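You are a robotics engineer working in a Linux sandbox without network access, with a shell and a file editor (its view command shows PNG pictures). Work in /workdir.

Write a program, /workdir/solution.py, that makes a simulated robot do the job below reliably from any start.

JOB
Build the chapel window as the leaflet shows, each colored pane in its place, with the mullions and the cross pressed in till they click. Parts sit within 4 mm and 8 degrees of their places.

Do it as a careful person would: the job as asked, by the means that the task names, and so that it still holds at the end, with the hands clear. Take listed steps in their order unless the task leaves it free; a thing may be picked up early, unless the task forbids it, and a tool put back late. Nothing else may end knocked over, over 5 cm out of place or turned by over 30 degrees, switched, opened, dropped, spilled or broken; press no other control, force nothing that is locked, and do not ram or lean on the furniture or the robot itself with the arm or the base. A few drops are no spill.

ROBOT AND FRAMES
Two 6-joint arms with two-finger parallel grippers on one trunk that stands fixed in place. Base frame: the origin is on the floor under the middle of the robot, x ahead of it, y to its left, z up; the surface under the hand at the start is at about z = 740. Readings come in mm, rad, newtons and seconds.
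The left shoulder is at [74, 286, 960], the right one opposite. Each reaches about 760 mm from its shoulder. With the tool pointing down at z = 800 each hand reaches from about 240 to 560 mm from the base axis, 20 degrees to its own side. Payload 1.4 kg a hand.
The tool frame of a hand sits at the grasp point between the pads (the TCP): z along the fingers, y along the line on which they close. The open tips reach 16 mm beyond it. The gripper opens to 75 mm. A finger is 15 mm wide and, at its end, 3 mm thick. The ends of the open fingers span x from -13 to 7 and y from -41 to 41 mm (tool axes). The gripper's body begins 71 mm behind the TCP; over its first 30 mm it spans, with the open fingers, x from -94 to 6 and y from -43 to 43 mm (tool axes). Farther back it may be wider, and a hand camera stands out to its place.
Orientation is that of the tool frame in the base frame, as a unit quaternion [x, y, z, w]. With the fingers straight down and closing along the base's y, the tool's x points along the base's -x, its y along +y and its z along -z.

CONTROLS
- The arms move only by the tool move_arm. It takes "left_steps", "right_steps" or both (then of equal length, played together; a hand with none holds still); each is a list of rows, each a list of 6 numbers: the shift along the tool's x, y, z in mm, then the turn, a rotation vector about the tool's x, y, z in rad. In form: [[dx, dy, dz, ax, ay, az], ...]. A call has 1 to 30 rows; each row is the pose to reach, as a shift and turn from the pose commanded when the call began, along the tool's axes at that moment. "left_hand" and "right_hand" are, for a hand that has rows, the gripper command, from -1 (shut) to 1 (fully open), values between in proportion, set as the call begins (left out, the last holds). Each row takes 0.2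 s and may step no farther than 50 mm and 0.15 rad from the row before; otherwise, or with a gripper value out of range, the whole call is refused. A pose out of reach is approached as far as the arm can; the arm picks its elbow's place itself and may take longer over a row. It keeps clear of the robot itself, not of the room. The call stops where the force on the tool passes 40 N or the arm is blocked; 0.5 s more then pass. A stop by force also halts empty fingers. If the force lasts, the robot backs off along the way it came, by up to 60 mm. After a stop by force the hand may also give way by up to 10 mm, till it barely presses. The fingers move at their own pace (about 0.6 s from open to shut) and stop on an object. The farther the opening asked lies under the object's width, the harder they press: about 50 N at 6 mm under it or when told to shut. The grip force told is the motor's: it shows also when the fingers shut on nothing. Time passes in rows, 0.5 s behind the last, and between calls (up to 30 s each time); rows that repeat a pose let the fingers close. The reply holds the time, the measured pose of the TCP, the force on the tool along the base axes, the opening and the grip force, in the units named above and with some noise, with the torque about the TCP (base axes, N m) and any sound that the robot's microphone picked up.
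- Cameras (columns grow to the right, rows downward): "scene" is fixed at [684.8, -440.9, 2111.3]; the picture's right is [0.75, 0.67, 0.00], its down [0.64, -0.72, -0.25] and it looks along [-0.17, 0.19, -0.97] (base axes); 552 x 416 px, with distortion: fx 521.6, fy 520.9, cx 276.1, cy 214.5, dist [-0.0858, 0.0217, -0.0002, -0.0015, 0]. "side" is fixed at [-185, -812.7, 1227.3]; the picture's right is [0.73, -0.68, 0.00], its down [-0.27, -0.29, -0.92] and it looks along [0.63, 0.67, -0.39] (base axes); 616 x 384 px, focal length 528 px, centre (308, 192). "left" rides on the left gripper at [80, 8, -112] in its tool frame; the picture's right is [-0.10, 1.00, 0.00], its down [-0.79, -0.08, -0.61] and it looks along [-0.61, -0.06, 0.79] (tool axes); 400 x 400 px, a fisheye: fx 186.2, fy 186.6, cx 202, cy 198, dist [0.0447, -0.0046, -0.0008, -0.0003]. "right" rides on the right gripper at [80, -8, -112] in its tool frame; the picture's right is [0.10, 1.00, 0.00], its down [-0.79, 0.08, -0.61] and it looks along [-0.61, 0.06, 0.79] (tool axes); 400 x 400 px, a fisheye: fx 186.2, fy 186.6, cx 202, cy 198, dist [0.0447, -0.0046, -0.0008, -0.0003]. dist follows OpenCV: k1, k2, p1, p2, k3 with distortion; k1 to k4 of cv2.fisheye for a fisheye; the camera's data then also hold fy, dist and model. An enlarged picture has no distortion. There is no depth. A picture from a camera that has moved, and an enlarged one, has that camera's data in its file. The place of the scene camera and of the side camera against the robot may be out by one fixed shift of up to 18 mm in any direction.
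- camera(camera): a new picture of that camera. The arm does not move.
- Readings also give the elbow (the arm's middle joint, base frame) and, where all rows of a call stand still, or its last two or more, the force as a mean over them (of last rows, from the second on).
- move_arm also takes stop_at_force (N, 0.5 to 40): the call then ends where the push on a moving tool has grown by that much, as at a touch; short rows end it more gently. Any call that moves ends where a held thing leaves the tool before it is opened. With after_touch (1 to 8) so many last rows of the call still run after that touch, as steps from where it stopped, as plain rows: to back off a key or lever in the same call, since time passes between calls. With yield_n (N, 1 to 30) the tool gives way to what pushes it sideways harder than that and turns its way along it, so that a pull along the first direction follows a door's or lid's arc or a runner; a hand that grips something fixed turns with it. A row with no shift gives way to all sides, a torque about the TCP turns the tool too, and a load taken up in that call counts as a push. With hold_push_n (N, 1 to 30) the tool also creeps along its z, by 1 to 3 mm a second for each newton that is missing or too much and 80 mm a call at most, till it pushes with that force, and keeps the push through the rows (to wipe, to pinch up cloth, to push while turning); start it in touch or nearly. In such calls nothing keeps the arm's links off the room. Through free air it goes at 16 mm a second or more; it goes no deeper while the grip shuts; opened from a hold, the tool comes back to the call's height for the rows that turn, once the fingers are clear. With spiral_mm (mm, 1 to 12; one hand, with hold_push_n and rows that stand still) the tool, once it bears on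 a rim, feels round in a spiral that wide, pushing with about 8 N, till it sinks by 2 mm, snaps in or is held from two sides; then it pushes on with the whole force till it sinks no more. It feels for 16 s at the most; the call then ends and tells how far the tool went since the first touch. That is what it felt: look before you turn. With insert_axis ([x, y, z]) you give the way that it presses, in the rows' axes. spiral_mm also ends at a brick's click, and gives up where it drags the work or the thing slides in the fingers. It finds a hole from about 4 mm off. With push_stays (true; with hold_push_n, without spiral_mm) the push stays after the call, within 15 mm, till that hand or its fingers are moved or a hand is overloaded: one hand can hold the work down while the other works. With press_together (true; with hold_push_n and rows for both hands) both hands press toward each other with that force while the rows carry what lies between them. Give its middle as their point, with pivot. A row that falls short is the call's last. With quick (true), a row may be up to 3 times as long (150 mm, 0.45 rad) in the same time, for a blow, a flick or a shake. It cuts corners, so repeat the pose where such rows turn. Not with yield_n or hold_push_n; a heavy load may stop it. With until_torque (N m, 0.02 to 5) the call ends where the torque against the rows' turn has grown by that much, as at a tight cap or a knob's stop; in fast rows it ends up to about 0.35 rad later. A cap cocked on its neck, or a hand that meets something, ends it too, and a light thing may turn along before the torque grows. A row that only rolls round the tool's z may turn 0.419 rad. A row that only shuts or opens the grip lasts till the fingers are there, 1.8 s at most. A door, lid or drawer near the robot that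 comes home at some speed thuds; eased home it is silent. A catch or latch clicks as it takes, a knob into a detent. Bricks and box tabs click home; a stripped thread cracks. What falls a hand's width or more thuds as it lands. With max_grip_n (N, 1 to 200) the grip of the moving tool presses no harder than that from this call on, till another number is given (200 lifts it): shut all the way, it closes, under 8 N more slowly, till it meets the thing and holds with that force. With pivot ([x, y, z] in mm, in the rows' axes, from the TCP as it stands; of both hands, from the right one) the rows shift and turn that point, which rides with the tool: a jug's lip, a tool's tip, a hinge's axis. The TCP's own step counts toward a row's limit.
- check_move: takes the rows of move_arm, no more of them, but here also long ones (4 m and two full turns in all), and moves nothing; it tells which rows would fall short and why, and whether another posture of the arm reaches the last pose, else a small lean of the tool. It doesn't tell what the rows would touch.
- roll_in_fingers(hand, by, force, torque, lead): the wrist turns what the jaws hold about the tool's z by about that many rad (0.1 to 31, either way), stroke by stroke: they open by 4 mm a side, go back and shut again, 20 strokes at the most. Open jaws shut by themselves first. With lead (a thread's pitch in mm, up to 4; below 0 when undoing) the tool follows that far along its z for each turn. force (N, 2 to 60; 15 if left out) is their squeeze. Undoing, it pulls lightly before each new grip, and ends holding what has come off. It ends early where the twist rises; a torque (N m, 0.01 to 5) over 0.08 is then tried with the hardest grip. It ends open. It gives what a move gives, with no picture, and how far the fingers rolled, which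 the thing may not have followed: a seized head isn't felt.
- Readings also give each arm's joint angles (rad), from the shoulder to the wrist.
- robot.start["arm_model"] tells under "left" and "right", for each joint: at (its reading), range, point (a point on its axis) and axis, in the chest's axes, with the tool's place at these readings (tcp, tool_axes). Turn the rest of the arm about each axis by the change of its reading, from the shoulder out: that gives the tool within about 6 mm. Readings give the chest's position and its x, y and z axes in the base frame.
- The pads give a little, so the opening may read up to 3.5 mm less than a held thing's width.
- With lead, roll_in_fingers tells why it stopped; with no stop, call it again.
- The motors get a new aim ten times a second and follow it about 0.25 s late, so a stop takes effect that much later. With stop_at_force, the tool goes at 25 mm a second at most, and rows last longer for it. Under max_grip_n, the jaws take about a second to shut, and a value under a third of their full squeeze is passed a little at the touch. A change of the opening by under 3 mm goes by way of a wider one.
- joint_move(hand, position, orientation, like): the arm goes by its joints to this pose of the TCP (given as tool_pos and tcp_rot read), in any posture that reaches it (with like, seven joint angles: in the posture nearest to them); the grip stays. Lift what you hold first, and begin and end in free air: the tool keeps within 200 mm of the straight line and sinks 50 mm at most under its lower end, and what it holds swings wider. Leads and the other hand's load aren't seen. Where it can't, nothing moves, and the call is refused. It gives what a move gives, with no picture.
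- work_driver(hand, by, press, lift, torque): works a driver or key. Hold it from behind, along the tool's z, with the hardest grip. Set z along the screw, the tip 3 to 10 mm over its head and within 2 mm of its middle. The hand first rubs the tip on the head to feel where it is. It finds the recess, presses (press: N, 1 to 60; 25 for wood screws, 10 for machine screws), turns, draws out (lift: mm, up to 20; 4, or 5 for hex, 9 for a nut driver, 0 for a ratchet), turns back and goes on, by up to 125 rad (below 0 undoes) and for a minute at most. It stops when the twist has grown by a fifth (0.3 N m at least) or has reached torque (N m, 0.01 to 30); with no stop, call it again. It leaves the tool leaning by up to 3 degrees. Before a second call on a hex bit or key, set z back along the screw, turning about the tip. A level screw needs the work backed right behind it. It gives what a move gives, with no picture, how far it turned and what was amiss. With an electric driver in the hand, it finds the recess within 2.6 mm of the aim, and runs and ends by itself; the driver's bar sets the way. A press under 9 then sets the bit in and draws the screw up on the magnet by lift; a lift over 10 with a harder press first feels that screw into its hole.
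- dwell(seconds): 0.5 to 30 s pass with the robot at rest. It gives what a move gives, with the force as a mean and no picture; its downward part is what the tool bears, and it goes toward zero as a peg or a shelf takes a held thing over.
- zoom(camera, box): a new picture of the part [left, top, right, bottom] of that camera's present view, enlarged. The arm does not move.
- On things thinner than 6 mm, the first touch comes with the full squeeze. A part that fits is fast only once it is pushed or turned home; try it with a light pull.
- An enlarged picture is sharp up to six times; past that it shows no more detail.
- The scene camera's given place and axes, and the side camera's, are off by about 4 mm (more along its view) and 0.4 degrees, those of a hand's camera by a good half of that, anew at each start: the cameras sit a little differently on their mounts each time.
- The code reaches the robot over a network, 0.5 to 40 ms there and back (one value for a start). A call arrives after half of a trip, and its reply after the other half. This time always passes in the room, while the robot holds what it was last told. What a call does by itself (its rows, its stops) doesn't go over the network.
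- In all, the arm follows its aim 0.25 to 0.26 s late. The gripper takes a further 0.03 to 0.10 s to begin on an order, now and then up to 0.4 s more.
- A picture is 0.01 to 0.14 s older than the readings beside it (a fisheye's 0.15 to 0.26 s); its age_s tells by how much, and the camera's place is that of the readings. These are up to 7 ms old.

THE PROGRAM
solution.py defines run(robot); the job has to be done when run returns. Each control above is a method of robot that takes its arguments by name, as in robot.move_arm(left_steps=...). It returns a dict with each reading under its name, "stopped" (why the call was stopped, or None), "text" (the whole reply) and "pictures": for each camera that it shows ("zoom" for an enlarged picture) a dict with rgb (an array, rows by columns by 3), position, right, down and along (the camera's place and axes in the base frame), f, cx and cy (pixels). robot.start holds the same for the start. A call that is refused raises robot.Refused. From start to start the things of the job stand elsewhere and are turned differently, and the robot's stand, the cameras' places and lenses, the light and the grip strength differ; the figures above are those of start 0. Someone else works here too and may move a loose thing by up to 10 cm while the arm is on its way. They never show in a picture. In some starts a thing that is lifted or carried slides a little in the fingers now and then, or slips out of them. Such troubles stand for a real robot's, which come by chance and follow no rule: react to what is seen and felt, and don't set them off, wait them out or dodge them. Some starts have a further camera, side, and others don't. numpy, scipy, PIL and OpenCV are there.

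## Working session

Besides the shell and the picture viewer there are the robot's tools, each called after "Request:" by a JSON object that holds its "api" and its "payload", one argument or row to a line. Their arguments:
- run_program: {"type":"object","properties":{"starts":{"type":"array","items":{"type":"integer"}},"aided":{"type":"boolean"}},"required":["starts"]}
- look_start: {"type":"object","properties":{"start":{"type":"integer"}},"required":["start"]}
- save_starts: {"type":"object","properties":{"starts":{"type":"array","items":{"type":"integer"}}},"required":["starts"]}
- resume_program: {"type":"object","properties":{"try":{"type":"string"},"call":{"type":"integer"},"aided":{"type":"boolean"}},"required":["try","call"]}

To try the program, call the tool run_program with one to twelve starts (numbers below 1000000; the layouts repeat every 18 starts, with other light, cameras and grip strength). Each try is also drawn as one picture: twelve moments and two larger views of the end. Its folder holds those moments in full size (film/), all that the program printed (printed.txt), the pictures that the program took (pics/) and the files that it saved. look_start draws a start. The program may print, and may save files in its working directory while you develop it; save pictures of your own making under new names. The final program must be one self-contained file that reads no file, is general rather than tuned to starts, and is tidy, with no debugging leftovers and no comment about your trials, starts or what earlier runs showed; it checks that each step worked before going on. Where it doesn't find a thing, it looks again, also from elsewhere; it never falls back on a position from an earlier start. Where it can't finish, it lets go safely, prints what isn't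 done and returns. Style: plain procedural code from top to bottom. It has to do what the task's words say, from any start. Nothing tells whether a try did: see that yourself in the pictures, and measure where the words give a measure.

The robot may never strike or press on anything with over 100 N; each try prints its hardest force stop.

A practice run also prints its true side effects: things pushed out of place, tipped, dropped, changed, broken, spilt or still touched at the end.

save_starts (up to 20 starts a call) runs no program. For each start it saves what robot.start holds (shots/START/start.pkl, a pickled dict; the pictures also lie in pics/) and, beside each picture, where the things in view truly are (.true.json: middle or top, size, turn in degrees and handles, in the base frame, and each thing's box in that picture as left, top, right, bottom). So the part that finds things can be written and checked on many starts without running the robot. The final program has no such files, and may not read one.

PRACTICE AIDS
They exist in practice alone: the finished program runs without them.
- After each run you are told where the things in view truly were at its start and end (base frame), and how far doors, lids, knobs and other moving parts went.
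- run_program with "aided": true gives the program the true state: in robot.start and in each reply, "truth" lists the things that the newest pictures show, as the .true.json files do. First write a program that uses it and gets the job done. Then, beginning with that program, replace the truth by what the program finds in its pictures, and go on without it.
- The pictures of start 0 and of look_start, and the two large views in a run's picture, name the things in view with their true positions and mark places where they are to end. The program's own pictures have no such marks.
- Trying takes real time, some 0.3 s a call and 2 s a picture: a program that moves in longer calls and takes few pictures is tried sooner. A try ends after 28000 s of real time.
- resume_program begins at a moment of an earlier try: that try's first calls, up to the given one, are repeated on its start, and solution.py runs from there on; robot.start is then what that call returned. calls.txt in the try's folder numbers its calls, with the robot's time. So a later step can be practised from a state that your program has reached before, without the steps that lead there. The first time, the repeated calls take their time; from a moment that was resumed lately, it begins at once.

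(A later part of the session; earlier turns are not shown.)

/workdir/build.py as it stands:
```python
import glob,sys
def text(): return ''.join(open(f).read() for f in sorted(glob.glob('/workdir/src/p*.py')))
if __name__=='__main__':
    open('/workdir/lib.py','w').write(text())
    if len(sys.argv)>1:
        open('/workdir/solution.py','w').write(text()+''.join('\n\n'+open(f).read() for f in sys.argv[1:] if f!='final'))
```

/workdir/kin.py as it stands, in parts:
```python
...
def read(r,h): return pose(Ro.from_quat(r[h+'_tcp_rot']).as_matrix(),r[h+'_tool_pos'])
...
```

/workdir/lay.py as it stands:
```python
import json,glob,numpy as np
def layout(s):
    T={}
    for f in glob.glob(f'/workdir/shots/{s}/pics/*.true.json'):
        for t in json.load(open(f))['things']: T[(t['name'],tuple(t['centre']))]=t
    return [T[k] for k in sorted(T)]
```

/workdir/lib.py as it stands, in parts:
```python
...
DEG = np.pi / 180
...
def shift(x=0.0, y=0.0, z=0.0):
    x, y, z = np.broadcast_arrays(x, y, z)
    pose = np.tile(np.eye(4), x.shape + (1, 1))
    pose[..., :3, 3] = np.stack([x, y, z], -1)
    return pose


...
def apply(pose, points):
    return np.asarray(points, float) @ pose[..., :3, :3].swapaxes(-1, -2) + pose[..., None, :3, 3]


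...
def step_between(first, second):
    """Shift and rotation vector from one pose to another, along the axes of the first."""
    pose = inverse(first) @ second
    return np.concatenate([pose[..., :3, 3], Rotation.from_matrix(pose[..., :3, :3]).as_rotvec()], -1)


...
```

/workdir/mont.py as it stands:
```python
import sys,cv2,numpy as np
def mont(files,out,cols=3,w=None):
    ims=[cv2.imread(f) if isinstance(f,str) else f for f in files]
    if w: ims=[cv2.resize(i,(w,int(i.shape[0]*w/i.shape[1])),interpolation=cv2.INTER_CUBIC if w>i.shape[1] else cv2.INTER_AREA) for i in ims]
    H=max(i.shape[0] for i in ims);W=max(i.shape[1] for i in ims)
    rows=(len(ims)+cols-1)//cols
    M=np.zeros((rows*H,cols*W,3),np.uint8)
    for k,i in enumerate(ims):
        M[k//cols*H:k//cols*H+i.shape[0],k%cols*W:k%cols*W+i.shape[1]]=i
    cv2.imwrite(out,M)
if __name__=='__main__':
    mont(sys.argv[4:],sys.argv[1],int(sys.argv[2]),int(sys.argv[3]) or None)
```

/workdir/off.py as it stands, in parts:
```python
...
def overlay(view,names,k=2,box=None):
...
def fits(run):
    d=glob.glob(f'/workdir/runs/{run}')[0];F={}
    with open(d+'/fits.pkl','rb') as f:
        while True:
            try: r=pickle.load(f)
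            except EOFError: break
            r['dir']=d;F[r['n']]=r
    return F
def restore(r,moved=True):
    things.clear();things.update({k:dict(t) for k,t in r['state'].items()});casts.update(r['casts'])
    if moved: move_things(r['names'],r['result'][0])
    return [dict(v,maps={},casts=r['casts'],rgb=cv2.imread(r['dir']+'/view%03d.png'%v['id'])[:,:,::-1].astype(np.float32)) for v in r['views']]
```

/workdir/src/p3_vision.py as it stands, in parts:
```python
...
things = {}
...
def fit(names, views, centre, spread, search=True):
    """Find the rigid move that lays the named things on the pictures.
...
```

```bash
cd /workdir && cat runs/018_start7/dev.txt | tail -90; cat vf.py; cat off.py
```

```text
[10 32s]   fit#4 plinth 1 found 0.82 move [-9.3  0.1 -1.7] [0.4 1.3 0.9]
[12 39s]   fit#5 pane rack 1 found 0.92 move [-3.9  4.5 -3.7] [-0.1 -0.3 -0.4]
[15 53s]   fit#6 mullion rack 1 found 0.93 move [-13.7 -10.9  -8.5] [-2.3  2.5 -1.6]
[17 60s]   fit#7 gable 1 found 0.75 move [3.  7.  0.6] [ 0.2  0.5 -3.5]
[19 66s]   fit#8 holder 1 found 0.72 move [ 2.9  6.  -0.8] [ 0.1 -0.1  3.7]
[19 66s]   fit#9 holder 1 found 0.58 move [ 4.1  2.4 -0.6] [-0.1  0.1  3.6]
[21 71s]   fit#10 light 1 1 found 0.80 move [7.1 0.6 3.3] [-0.2 -0.4  0.1]
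[23 77s]   fit#11 light 2 1 found 0.67 move [3.4 1.6 1.2] [-0.  -0.1  0.1]
[23 77s] checkpoint 0 call 23
[23 78s] ===== light cost 0.03 1.2s
[23 78s] light 2 left 38 tilt 24
[25 87s]   fit#12 light 2 1 found 0.71 move [2.5 1.6 0.4] [-0.   0.   0.2]
[29 96s] closed 36.3 [ 0.08 -0.17  0.35 -0.01  0.01  0.  ]
[31 101s]   fit#13 light 2 1 found 0.95 move [ 2.1  2.8 -2.8] [-0.2  1.1 -0. ]
[35 127s]   fit#14 light 2 1 found 0.93 move [0.4 1.4 0.7] [-0.4  0.6 -0. ]
[35 127s]   fit#15 plinth 1 found 0.99 move [ 1.   3.2 -0.2] [-0.2  0.6 -1.7]
[40 139s]   fit#16 light 2 2 found 0.85 move [-0.1 -0.6 -0.2] [ 1.  -0.3  0.1]
[40 139s]   fit#17 plinth 2 found 0.97 move [-1.9 -2.3  0.4] [-0.1  0.3 -0.3]
[40 139s] hover [-2.06 -0.55  6.51]
[43 149s] at 2.0 [-0.24 -0.17  2.23] [-2.2  1.7 -1. ]
[44 152s] at -1.0 [-0.19  0.27  0.15] [-0.3  0.6 -0.4]
[47 160s] at -4.0 [ 0.45 -0.67 -4.88] [-2.1  0.1 -1.1]
[48 163s] down [-0.29  0.02  1.31] [-0.6  1.1 -0.8]
[49 165s] push 3 [ 0.21 -0.67 -0.16] [ 0.03  0.   -0.15] [-3.1  0.9  2.5] 
[53 174s]   fit#18 plinth 1 found 0.96 move [ 0.1  1.5 -1.5] [0.1 0.1 0. ]
[54 176s]   fit#19 light 2 2 found 1.00 move [-0.6 -0.2  1.2] [-0.4 -0.1  0.1]
[54 176s] placed light 2 [ 0.64 -0.1   1.17  0.01 -0.    0.  ]
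[54 176s] checkpoint 1 call 54
[54 177s] ===== light cost 0.17 0.5s
[54 177s] light 1 left 38 tilt 32
[56 184s]   fit#20 light 1 1 found 0.94 move [-0.3 -1.8  4.3] [-0.4 -0.5  0.1]
[62 198s] closed 36.0 [-0.92  0.16 -0.26  0.01 -0.01 -0.  ]
[64 203s]   fit#21 light 1 1 found 0.87 move [-0.1 -0.6 -0.9] [ 1.3 -0.1  0.5]
[66 215s]   fit#22 light 1 1 found 0.79 move [ 0.   0.  -0.2] [-0.3  1.   0.3]
[66 215s]   fit#23 plinth 1 found 0.98 move [ 1.7  2.1 -2. ] [0.2 0.2 0.5]
[70 224s]   fit#24 light 1 2 found 0.79 move [0.2 0.3 0.4] [-0.4 -0.3  0.1]
[70 224s]   fit#25 plinth 2 found 0.95 move [-0.  -1.2  1.4] [-0.3  0.   0. ]
[70 224s] hover [-1.35  0.68  4.7 ]
[73 233s] at 2.0 [0.31 0.15 2.77] [ 1.5 -1.7 -0.1]
[76 240s] at -1.0 [ 0.31  0.2  -0.78] [-1.1 -0.1 -0.1]
[80 252s] at -4.0 [ 0.28  0.17 -2.82] [-1.1  0.9  0.1]
[81 255s] down [1.34 0.9  1.49] [-2.6  2.1  0.1]
[82 256s] push 3 [0.68 1.06 0.64] [-0.15 -0.16 -0.04] [-4.5  3.3  2.8] 
[86 265s]   fit#26 plinth 1 found 0.94 move [-0.4  0.6 -1.1] [ 0.1  0.1 -0.1]
[87 267s]   fit#27 light 1 2 found 1.00 move [ 1.3 -0.2  1.6] [0.  0.  0.3]
[87 267s] placed light 1 [ 0.9   0.94  1.56 -0.    0.    0.  ]
[87 267s] checkpoint 2 call 87
[87 267s] ===== mullion cost 0.03 0.4s
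[87 267s] mullion 1 left 16 tilt 24
[90 279s]   fit#28 mullion rack 1 found 0.90 move [ 0.2  1.1 -1. ] [ 0.5  0.2 -0.7]
[90 279s]   fit#29 mullion 1 1 found 0.90 move [ 0.1  0.2 -0. ] [ 0.2 -0.6 -1.7]
[93 289s] closed 15.2 [ 0.41  0.59  0.46 -0.    0.   -0.  ]
[95 296s]   fit#30 mullion 1 1 found 0.82 move [ 3.2 -0.3  0. ] [-0.3 -2.  -2. ]
[97 305s]   fit#31 mullion 1 1 found 0.85 move [ 2.  -0.4  0.5] [-0.   0.1  0.3]
[97 306s]   fit#32 plinth 1 found 0.97 move [ 1.4  3.8 -0.4] [0.1 0.  0.4]
[107 338s]   fit#33 mullion 1 2 found 0.83 move [-0.4  0.2  0. ] [ 0.6  3.3 -0. ]
[107 338s]   fit#34 plinth 2 found 0.96 move [-0.7 -2.8  1.4] [-0.2 -0.1 -0.2]
[107 338s] hover [4.03 6.39 8.02]
[115 369s] at 2.0 [-1.22 -4.4   5.75] [-1.1  1.2  4.8]
[117 378s]    !! move_arm snap None
[123 397s]    !! move_arm pop None
[123 397s] at -1.0 [-0.8   0.98 -6.17] [ 1.2 -0.3  0.7]
[130 416s] at -4.0 [-0.97  0.23 -4.66] [-2.   0.   1.1]
[131 422s]    !! move_arm snap None
[131 422s] down [ 0.07 -2.31  8.94] [-0.6 -0.3  9.7]
[132 425s] push 3 [ 0.04 -2.26  7.97] [ 0.08 -0.37 -0.3 ] [-1.3  0.6 13.3] 
[133 429s] push 6 [ 0.23 -1.65  7.37] [ 0.07 -0.32 -0.14] [-2.7  2.1 15.7] 
[134 432s] push 9 [ 0.43 -1.31  6.79] [ 0.06 -0.3  -0.14] [-2.   1.8 20.1] 
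[135 436s] push 12 [ 0.95 -1.16  6.61] [-0.03 -0.3  -0.12] [-2.9  2.  20.6] 
[136 439s] push 15 [ 1.32 -0.49  5.76] [-0.08 -0.22 -0.09] [-1.1  1.7 23.8] 
[137 443s] push 18 [3.93 3.05 1.88] [-0.54  0.41  0.09] [-1.9  2.  24.1] 
[138 447s] push 21 [4.32 3.35 1.54] [-0.61  0.46  0.11] [-2.5  3.2 26.8] 
[139 450s]    !! move_arm None stopped in row 5 (left hand): the force on the tool passed its limit at 40 N (the readings are from after the stop); the commanded pose is now the measured one
[139 450s] Traceback (most recent call last):
  File "solution.py", line 1248, in run
    try: f(Spy(robot))
         ~^^^^^^^^^^^^
  File "solution.py", line 1273, in run
    pick(move);put(move)
               ~~~^^^^^^
  File "solution.py", line 1168, in put
    drive(arm, [joints_for(arm.hand, goal(-1))], push)
    ~~~~~^^^^^^^^^^^^^^^^^^^^^^^^^^^^^^^^^^^^^^^^^^^^^
  File "solution.py", line 693, in drive
    send(arm, np.array([take_up, *aims, aims[-1], aims[-1], rest]) + bearing(arm, push), **options)
    ~~~~^^^^^^^^^^^^^^^^^^^^^^^^^^^^^^^^^^^^^^^^^^^^^^^^^^^^^^^^^^^^^^^^^^^^^^^^^^^^^^^^^^^^^^^^^^^
  File "solution.py", line 659, in send
    raise Trouble(f"the {arm.hand} arm stopped: {reply['stopped'] or 'out of reach'}")
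<run_path>.Trouble: the left arm stopped: stopped in row 5 (left hand): the force on the tool passed its limit at 40 N (the readings are from after the stop); the commanded pose is now the measured one

# vf.py run n[:view] ... -> v/a.png
exec(open('off.py').read())
F=fits(sys.argv[1]);ims=[]
for a in sys.argv[2:]:
    plain=a.endswith('p');a=a.rstrip('p')
    n,k=(a+':0').split(':')[:2];r=F[int(n)];v=restore(r)[int(k)]
    im=overlay(v,r['names'],2) if not plain else v['rgb'][:,:,::-1].astype(np.uint8)
    im=cv2.resize(im,(int(im.shape[1]*620/im.shape[0]),620),interpolation=cv2.INTER_AREA if not plain else cv2.INTER_CUBIC)
    cv2.putText(im,a,(5,20),0,.7,(0,255,255),2);ims.append(im)
mont(ims,'v/a.png',min(3,len(ims)) if len(ims)!=4 else 2)
import os;os.environ["OPENBLAS_NUM_THREADS"]="1"
# offline helpers: exec after lib
import pickle,glob,time,sys
import build
exec(build.text())
import kin
from mont import mont
from lay import layout
np.set_printoptions(precision=3,suppress=True,linewidth=200)
def load(run): return pickle.load(open(glob.glob(f'/workdir/runs/{run}/log.pkl')[0],'rb'))
def startof(s): return pickle.load(open(f'/workdir/shots/{s}/start.pkl','rb'))
def tp(t): return shift(*t['centre'][:2],t['foot_top_z'][0])@turn(Z,t['yaw']*DEG)
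def world(s):
    things.clear();L=layout(s);g=lambda n:[t for t in L if n in t['name']]
    things['plinth']={'shape':'plinth','pose':tp(g('plinth')[0])}
    things['gable']={'shape':'gable','pose':tp(g('gable')[0])}
    for i,t in enumerate(g('light')): things[f'light{i}']={'shape':'light','pose':tp(t)}
    for i,t in enumerate(g('pane')): things[f'pane{i}']={'shape':t['name'],'pose':tp(t)}
    things['pane rack']={'shape':'pane rack','pose':tp(g('white')[0])@shift(z=-6)}
    m=sorted(g('mull'),key=lambda t:-t['centre'][1]);a,b=np.array(m[0]['centre']),np.array(m[2]['centre'])
    R=on_table(*(a+(b-a)*.75)[:2],np.arctan2(*(b-a)[1::-1]))
    things['mullion rack']={'shape':'mullion rack','pose':R}
    for i,(x,y) in enumerate(RACK_SOCKETS): things[f'mullion{i}']={'shape':'mullion','pose':R@shift(x,y,6)}
    for c,p in startof(s)['pictures'].items(): learn_cast(make_view(c,p))
def hand(p):
    for k in [k for k in things if k.startswith(('finger','palm'))]: del things[k]
    if p['cam'] in SIDE:
        T=kin.read(p['r'],p['cam']);o=p['r'][p['cam']+'_opening']/2
        things['finger+']={'shape':'finger+','pose':T@shift(y=o)};things['finger-']={'shape':'finger-','pose':T@shift(y=-o)};things['palm']={'shape':'palm','pose':T}
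def overlay(view,names,k=2,box=None):
    im=cv2.resize(view['rgb'].astype(np.uint8)[:,:,::-1],None,fx=k,fy=k,interpolation=cv2.INTER_CUBIC)
    e=visible_edges(view,names,900)
    if len(e['at']):
        u=project(view,e['at']);o,c=edge_offsets(view,e,u,2)
        for p,oo,cc,cr,sc in zip(u,o,c,e['crease'],e['scale']):
            good=cc>.3 and abs(oo)<.4+2*np.hypot(.3,.15*sc)
            cv2.circle(im,tuple(int(round(((x+.5)*k-.5)*8)) for x in p),7,((255,255,0) if good else (255,0,255)) if cr else ((0,255,0) if good else (0,0,255)),-1,cv2.LINE_AA,3)
    if box is not None: im=im[int(max(0,box[1])*k):int(box[3]*k),int(max(0,box[0])*k):int(box[2]*k)]
    return im
def dims(kind,make,par,groups,iters=4,free=None,verbose=True,extra=True):
    """groups: list of (state dict of things, names, views, spread). refines par (dict) and the poses."""
    keys=[k for k in par if free is None or k in free];bias=np.zeros(3)
    for it in range(iters):
        SHAPES[kind]=make(**par);base=SHAPES[kind]['edges']['at'];SHAPES[kind]['edges']['index']=np.arange(len(base))
        for s in SHAPES.values():
            if s is not SHAPES[kind]: s['edges']['index']=-np.ones(len(s['edges']['at']),int)
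        dP=[]
        for k in keys:
            E0=SHAPES[kind]['edges'];E1=make(**{**par,k:par[k]+2e-3})['edges']
            key=lambda E:np.c_[E['at'],(E['first']+E['second'])*.3]
            from scipy.spatial import cKDTree
            dd,ii=cKDTree(key(E1)).query(key(E0));dP.append((E1['at'][ii]-base)/2e-3*(dd<.02)[:,None])
        dP=np.stack(dP,-1);n=len(keys)+3;H=np.eye(n)*0.3;g=np.zeros(n);F=[];R=[]
        if not extra: H[-3:,-3:]+=np.eye(3)*1e9
        for st,names,views,spread in groups:
            things.clear();things.update(st);casts.update(views[0].get('casts',{}))
            c=things[names[0]]['pose'][:3,3]
            D,f,_=fit(names,views,c,spread,False);move_things(names,D);F.append(f)
            A=[];b=[]
            for v in views:
              for nm in names:
                e=visible_edges(v,[nm])
                if len(e['at'])<3: continue
                u,J=pixel_slopes(v,e['at'],c);o,cl=edge_offsets(v,e,u,4 if it<iters-2 else 2)
                Jn=np.einsum('ni,nia->na',e['normal'],J)
                Jp=np.einsum('na,ab,nbk->nk',Jn[:,:3],things[nm]['pose'][:3,:3],dP[e['index']])*(e['index']>=0)[:,None]
                con=(sample(v['rgb'],(u+2*e['normal'])[None])-sample(v['rgb'],(u-2*e['normal'])[None]))[0].mean(-1)
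                Jx=np.c_[e['normal'],np.tanh(con/40)]
                noise=np.hypot(.3,.1*e['scale']);r=o-Jx@bias
                w=np.sqrt(cl*np.where(e['crease'],.3,1)*min(1,60/len(u))/noise**2/(1+(r/((4 if it<iters-2 else 2)*noise))**2)**2)
                A.append(np.c_[Jp,Jx,Jn@spread]*w[:,None]);b.append(r*w);R+=list(r[cl>.5])
            if not A: continue
            A=np.vstack(A);b=np.concatenate(b);M=A.T@A;y=A.T@b
            K=M[:n,n:]@np.linalg.inv(M[n:,n:]+np.eye(spread.shape[1]))
            H+=M[:n,:n]-K@M[n:,:n];g+=y[:n]-K@y[n:]
        d=np.linalg.solve(H,g);sd=np.sqrt(np.diag(np.linalg.inv(H)))
        for k,x in zip(keys,d): par[k]+=x
        bias+=d[-3:]
        if verbose: print('found %.2f mad %.2f'%(np.mean(F),np.median(np.abs(R))),' '.join('%s=%.2f(%.2f)'%(k,par[k],s) for k,s in zip(keys,sd)),'bias',bias)
    SHAPES[kind]=make(**par)
    for s in SHAPES.values(): s['edges'].pop('index',None)
    return par
def state(): return {k:dict(v) for k,v in things.items()}
def cast_from(P):
    for cam in {p['cam'] for p in P}:
        C=[]
        for p in [p for p in P if p['cam']==cam and (p.get('model'))][:5]:
            learn_cast(make_view(cam,p));C.append(casts[cam])
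        C=[c for c in C if c.any()]
        if C: casts[cam]=np.median(C,0)
WIDE=np.diag([8,8,8,.05,.05,.05])
def aligned(run,s,names,select=lambda p:True):
    """groups of pictures with the world moved onto them"""
    P=load(run)['pics'];world(s);cast_from(P);W=state();G=[]
    for i,p in enumerate(P):
        if p['cam'] not in SIDE: continue
        v=make_view(p['cam'],p);v['casts']=dict(casts);v['p']=p;v['i']=i
        if not p.get('model'):
            if G and G[-1][2][0]['i']+len(G[-1][2])==i: G[-1][2].append(v)
            continue
        if not select(p): continue
        things.clear();things.update({k:dict(t) for k,t in W.items()});hand(p);T=kin.read(p['r'],p['cam'])
        D,f,S=fit(names,[v],T[:3,3]-T[:3,2]*100,WIDE);move_things(list(W),D);v['found']=f
        if f>.45: G.append((state(),names,[v],WIDE))
    return G
def fits(run):
    d=glob.glob(f'/workdir/runs/{run}')[0];F={}
    with open(d+'/fits.pkl','rb') as f:
        while True:
            try: r=pickle.load(f)
            except EOFError: break
            r['dir']=d;F[r['n']]=r
    return F
def restore(r,moved=True):
    things.clear();things.update({k:dict(t) for k,t in r['state'].items()});casts.update(r['casts'])
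    if moved: move_things(r['names'],r['result'][0])
    return [dict(v,maps={},casts=r['casts'],rgb=cv2.imread(r['dir']+'/view%03d.png'%v['id'])[:,:,::-1].astype(np.float32)) for v in r['views']]
```

```bash
cd /workdir && ls runs/018_start7 runs/018_start7/film; cat runs/018_start7/calls.txt | tail -60 | cut -c1-220; ls start0 start0/pics
```

```text
runs/018_start7:
calls.txt
ck00.pkl
ck01.pkl
ck02.pkl
dev.txt
end.pkl
film
film.png
fits.pkl
pics
printed.txt
solution.py
view000.png
view001.png
view002.png
view003.png
view004.png
view005.png
view006.png
view007.png
view008.png
view009.png
view010.png
view011.png
view012.png
view013.png
view014.png
view015.png
view016.png
view017.png
view018.png
view019.png
view020.png
view021.png
view022.png
view023.png
view024.png
view025.png
view026.png
view027.png

runs/018_start7/film:
00_0s.png
01_17s.png
02_43s.png
03_56s.png
04_84s.png
05_110s.png
06_131s.png
07_163s.png
08_193s.png
09_218s.png
10_256s.png
11_298s.png
80 188.2 s move_arm
81 190.3 s move_arm
82 191.8 s move_arm
83 193.4 s move_arm
84 194.9 s move_arm
85 198.0 s move_arm
86 198.0 s camera
87 198.5 s zoom
88 206.1 s move_arm
89 208.0 s move_arm
90 208.0 s camera
91 210.6 s move_arm
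92 213.5 s move_arm
93 215.0 s move_arm
94 217.9 s move_arm
95 217.9 s camera
96 222.1 s move_arm
97 222.1 s camera
98 224.7 s move_arm
99 226.6 s move_arm
100 228.5 s move_arm
101 230.4 s move_arm
102 232.3 s move_arm
103 234.3 s move_arm
104 236.2 s move_arm
105 238.1 s move_arm
106 238.1 s camera
107 238.1 s zoom
108 240.9 s move_arm
109 242.8 s move_arm
110 244.8 s move_arm
111 246.7 s move_arm
112 248.6 s move_arm
113 250.5 s move_arm
114 252.4 s move_arm
115 254.3 s move_arm
116 256.3 s move_arm
117 258.2 s move_arm
118 260.1 s move_arm
119 262.1 s move_arm
120 264.0 s move_arm
121 265.9 s move_arm
122 267.9 s move_arm
123 269.8 s move_arm
124 271.7 s move_arm
125 273.6 s move_arm
126 275.5 s move_arm
127 277.4 s move_arm
128 279.3 s move_arm
129 281.2 s move_arm
130 283.1 s move_arm
131 285.5 s move_arm
132 287.0 s move_arm
133 288.5 s move_arm
134 290.0 s move_arm
135 291.5 s move_arm
136 293.0 s move_arm
137 294.6 s move_arm
138 296.2 s move_arm
139 297.6 s move_arm
start0:
pics

start0/pics:
000_left.json
000_left.png
000_right.json
000_right.png
000_scene.json
000_scene.png
000_side.json
000_side.png
```

```bash
cd /workdir && python3 vf.py 018_start7 29 30 31 33 33:1 34:1 && echo ok
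```

```text
ok
```

View /workdir/v/a.png

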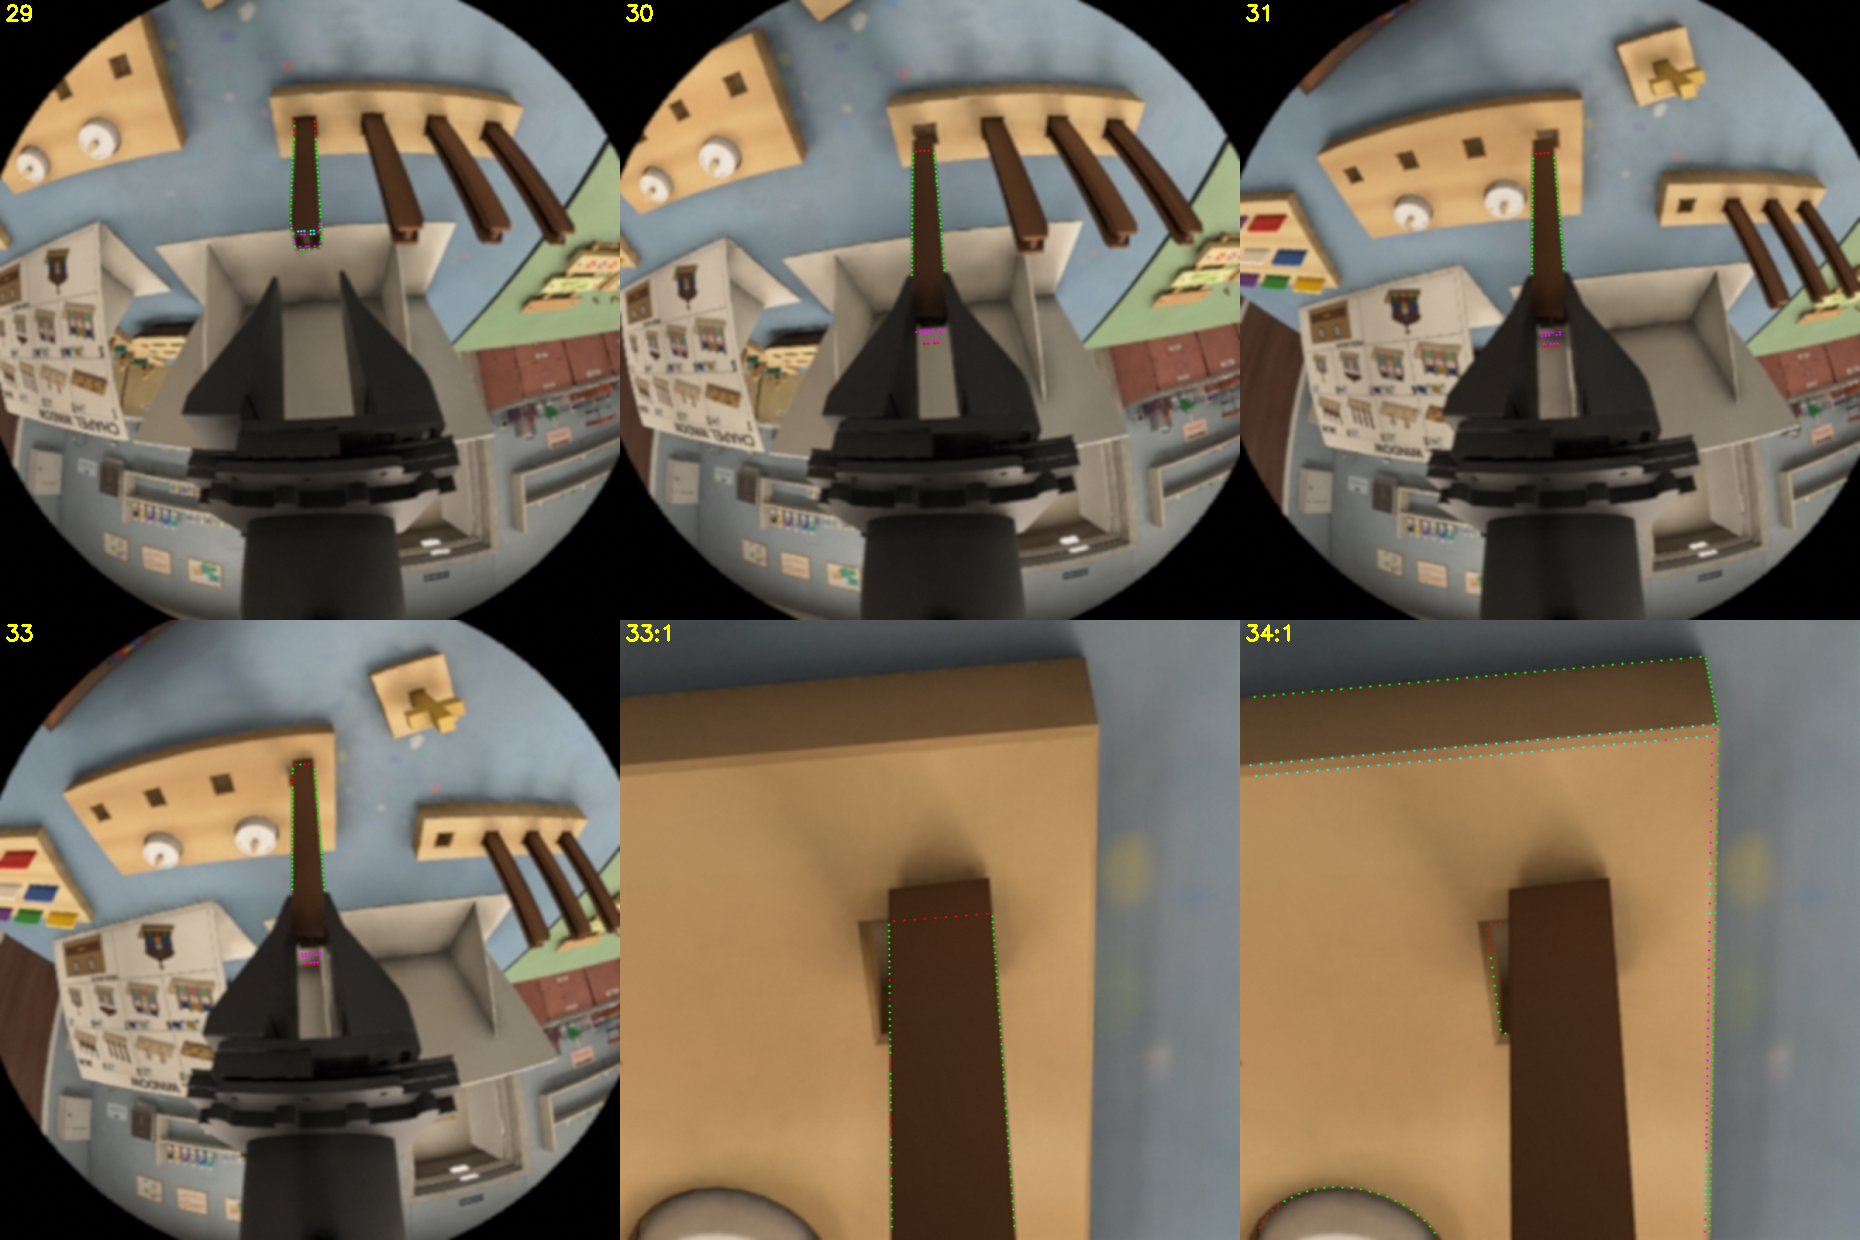

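View /workdir/runs/018_start7/film.png

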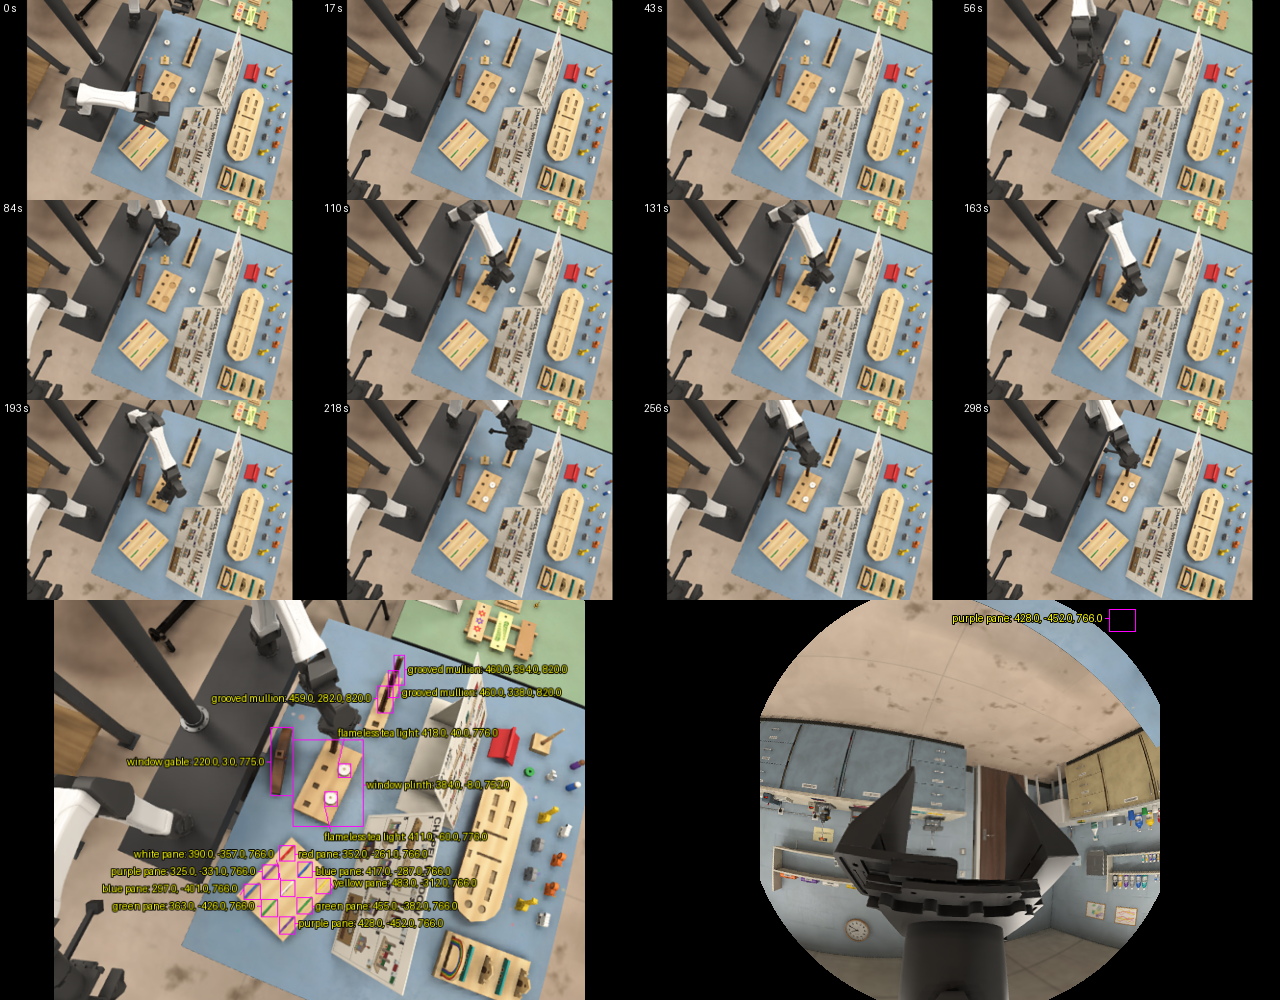

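```bash
cd /workdir && cat > t18.py <<'EOF'
exec(open('off.py').read())
F=fits('018_start7');ims=[]
for n in (29,30,31,33):
    r=F[n];v=restore(r,n==29)[0]
    im=overlay(v,r['names'],5,(150,60,250,250));ims.append(im)
    pl=cv2.resize(np.clip(v['rgb'][60:250,150:250,::-1]*1.8,0,255).astype(np.uint8),None,fx=5,fy=5,interpolation=cv2.INTER_CUBIC);ims.append(pl)
mont(ims[:4],'v/a.png',4)
for n in (30,31,33):
    r=F[n];vs=restore(r,False);nm=r['names'][0]
    P=things[nm]['pose'];c=apply(P,[(0,0,125)])[0]
    ax=np.kron(np.eye(2),P[:3,:3])
    for sp in ([1.5,1.5,6,.03,.03,.03],[3,3,8,.08,.08,.03]):
        m,f,l=fit([nm],vs,c,ax*sp)
        s=step_between(P@shift(z=125),m@P@shift(z=125));print(n,sp,'%.2f'%f,s[:3].round(1),(s[3:]/DEG).round(1))
EOF
python3 t18.py
```

```text
30 [1.5, 1.5, 6, 0.03, 0.03, 0.03] 0.97 [-0.3 -3.6 -8.4] [ 0.4  0.1 -2.9]
30 [3, 3, 8, 0.08, 0.08, 0.03] 0.94 [-0.4 -5.5 -9.1] [-1.   0.1 -1.2]
31 [1.5, 1.5, 6, 0.03, 0.03, 0.03] 0.94 [-0.1 -2.5 -9.8] [ 0.5 -0.   0.7]
31 [3, 3, 8, 0.08, 0.08, 0.03] 0.94 [ -0.3  -3.4 -10.2] [ 2.3 -0.1  0.2]
33 [1.5, 1.5, 6, 0.03, 0.03, 0.03] 0.95 [ 0.3  0.8 -9.7] [ 3.6 -0.3  0.7]
33 [3, 3, 8, 0.08, 0.08, 0.03] 0.95 [ 0.3  0.6 -9.8] [ 3.7 -0.3  0.7]
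```

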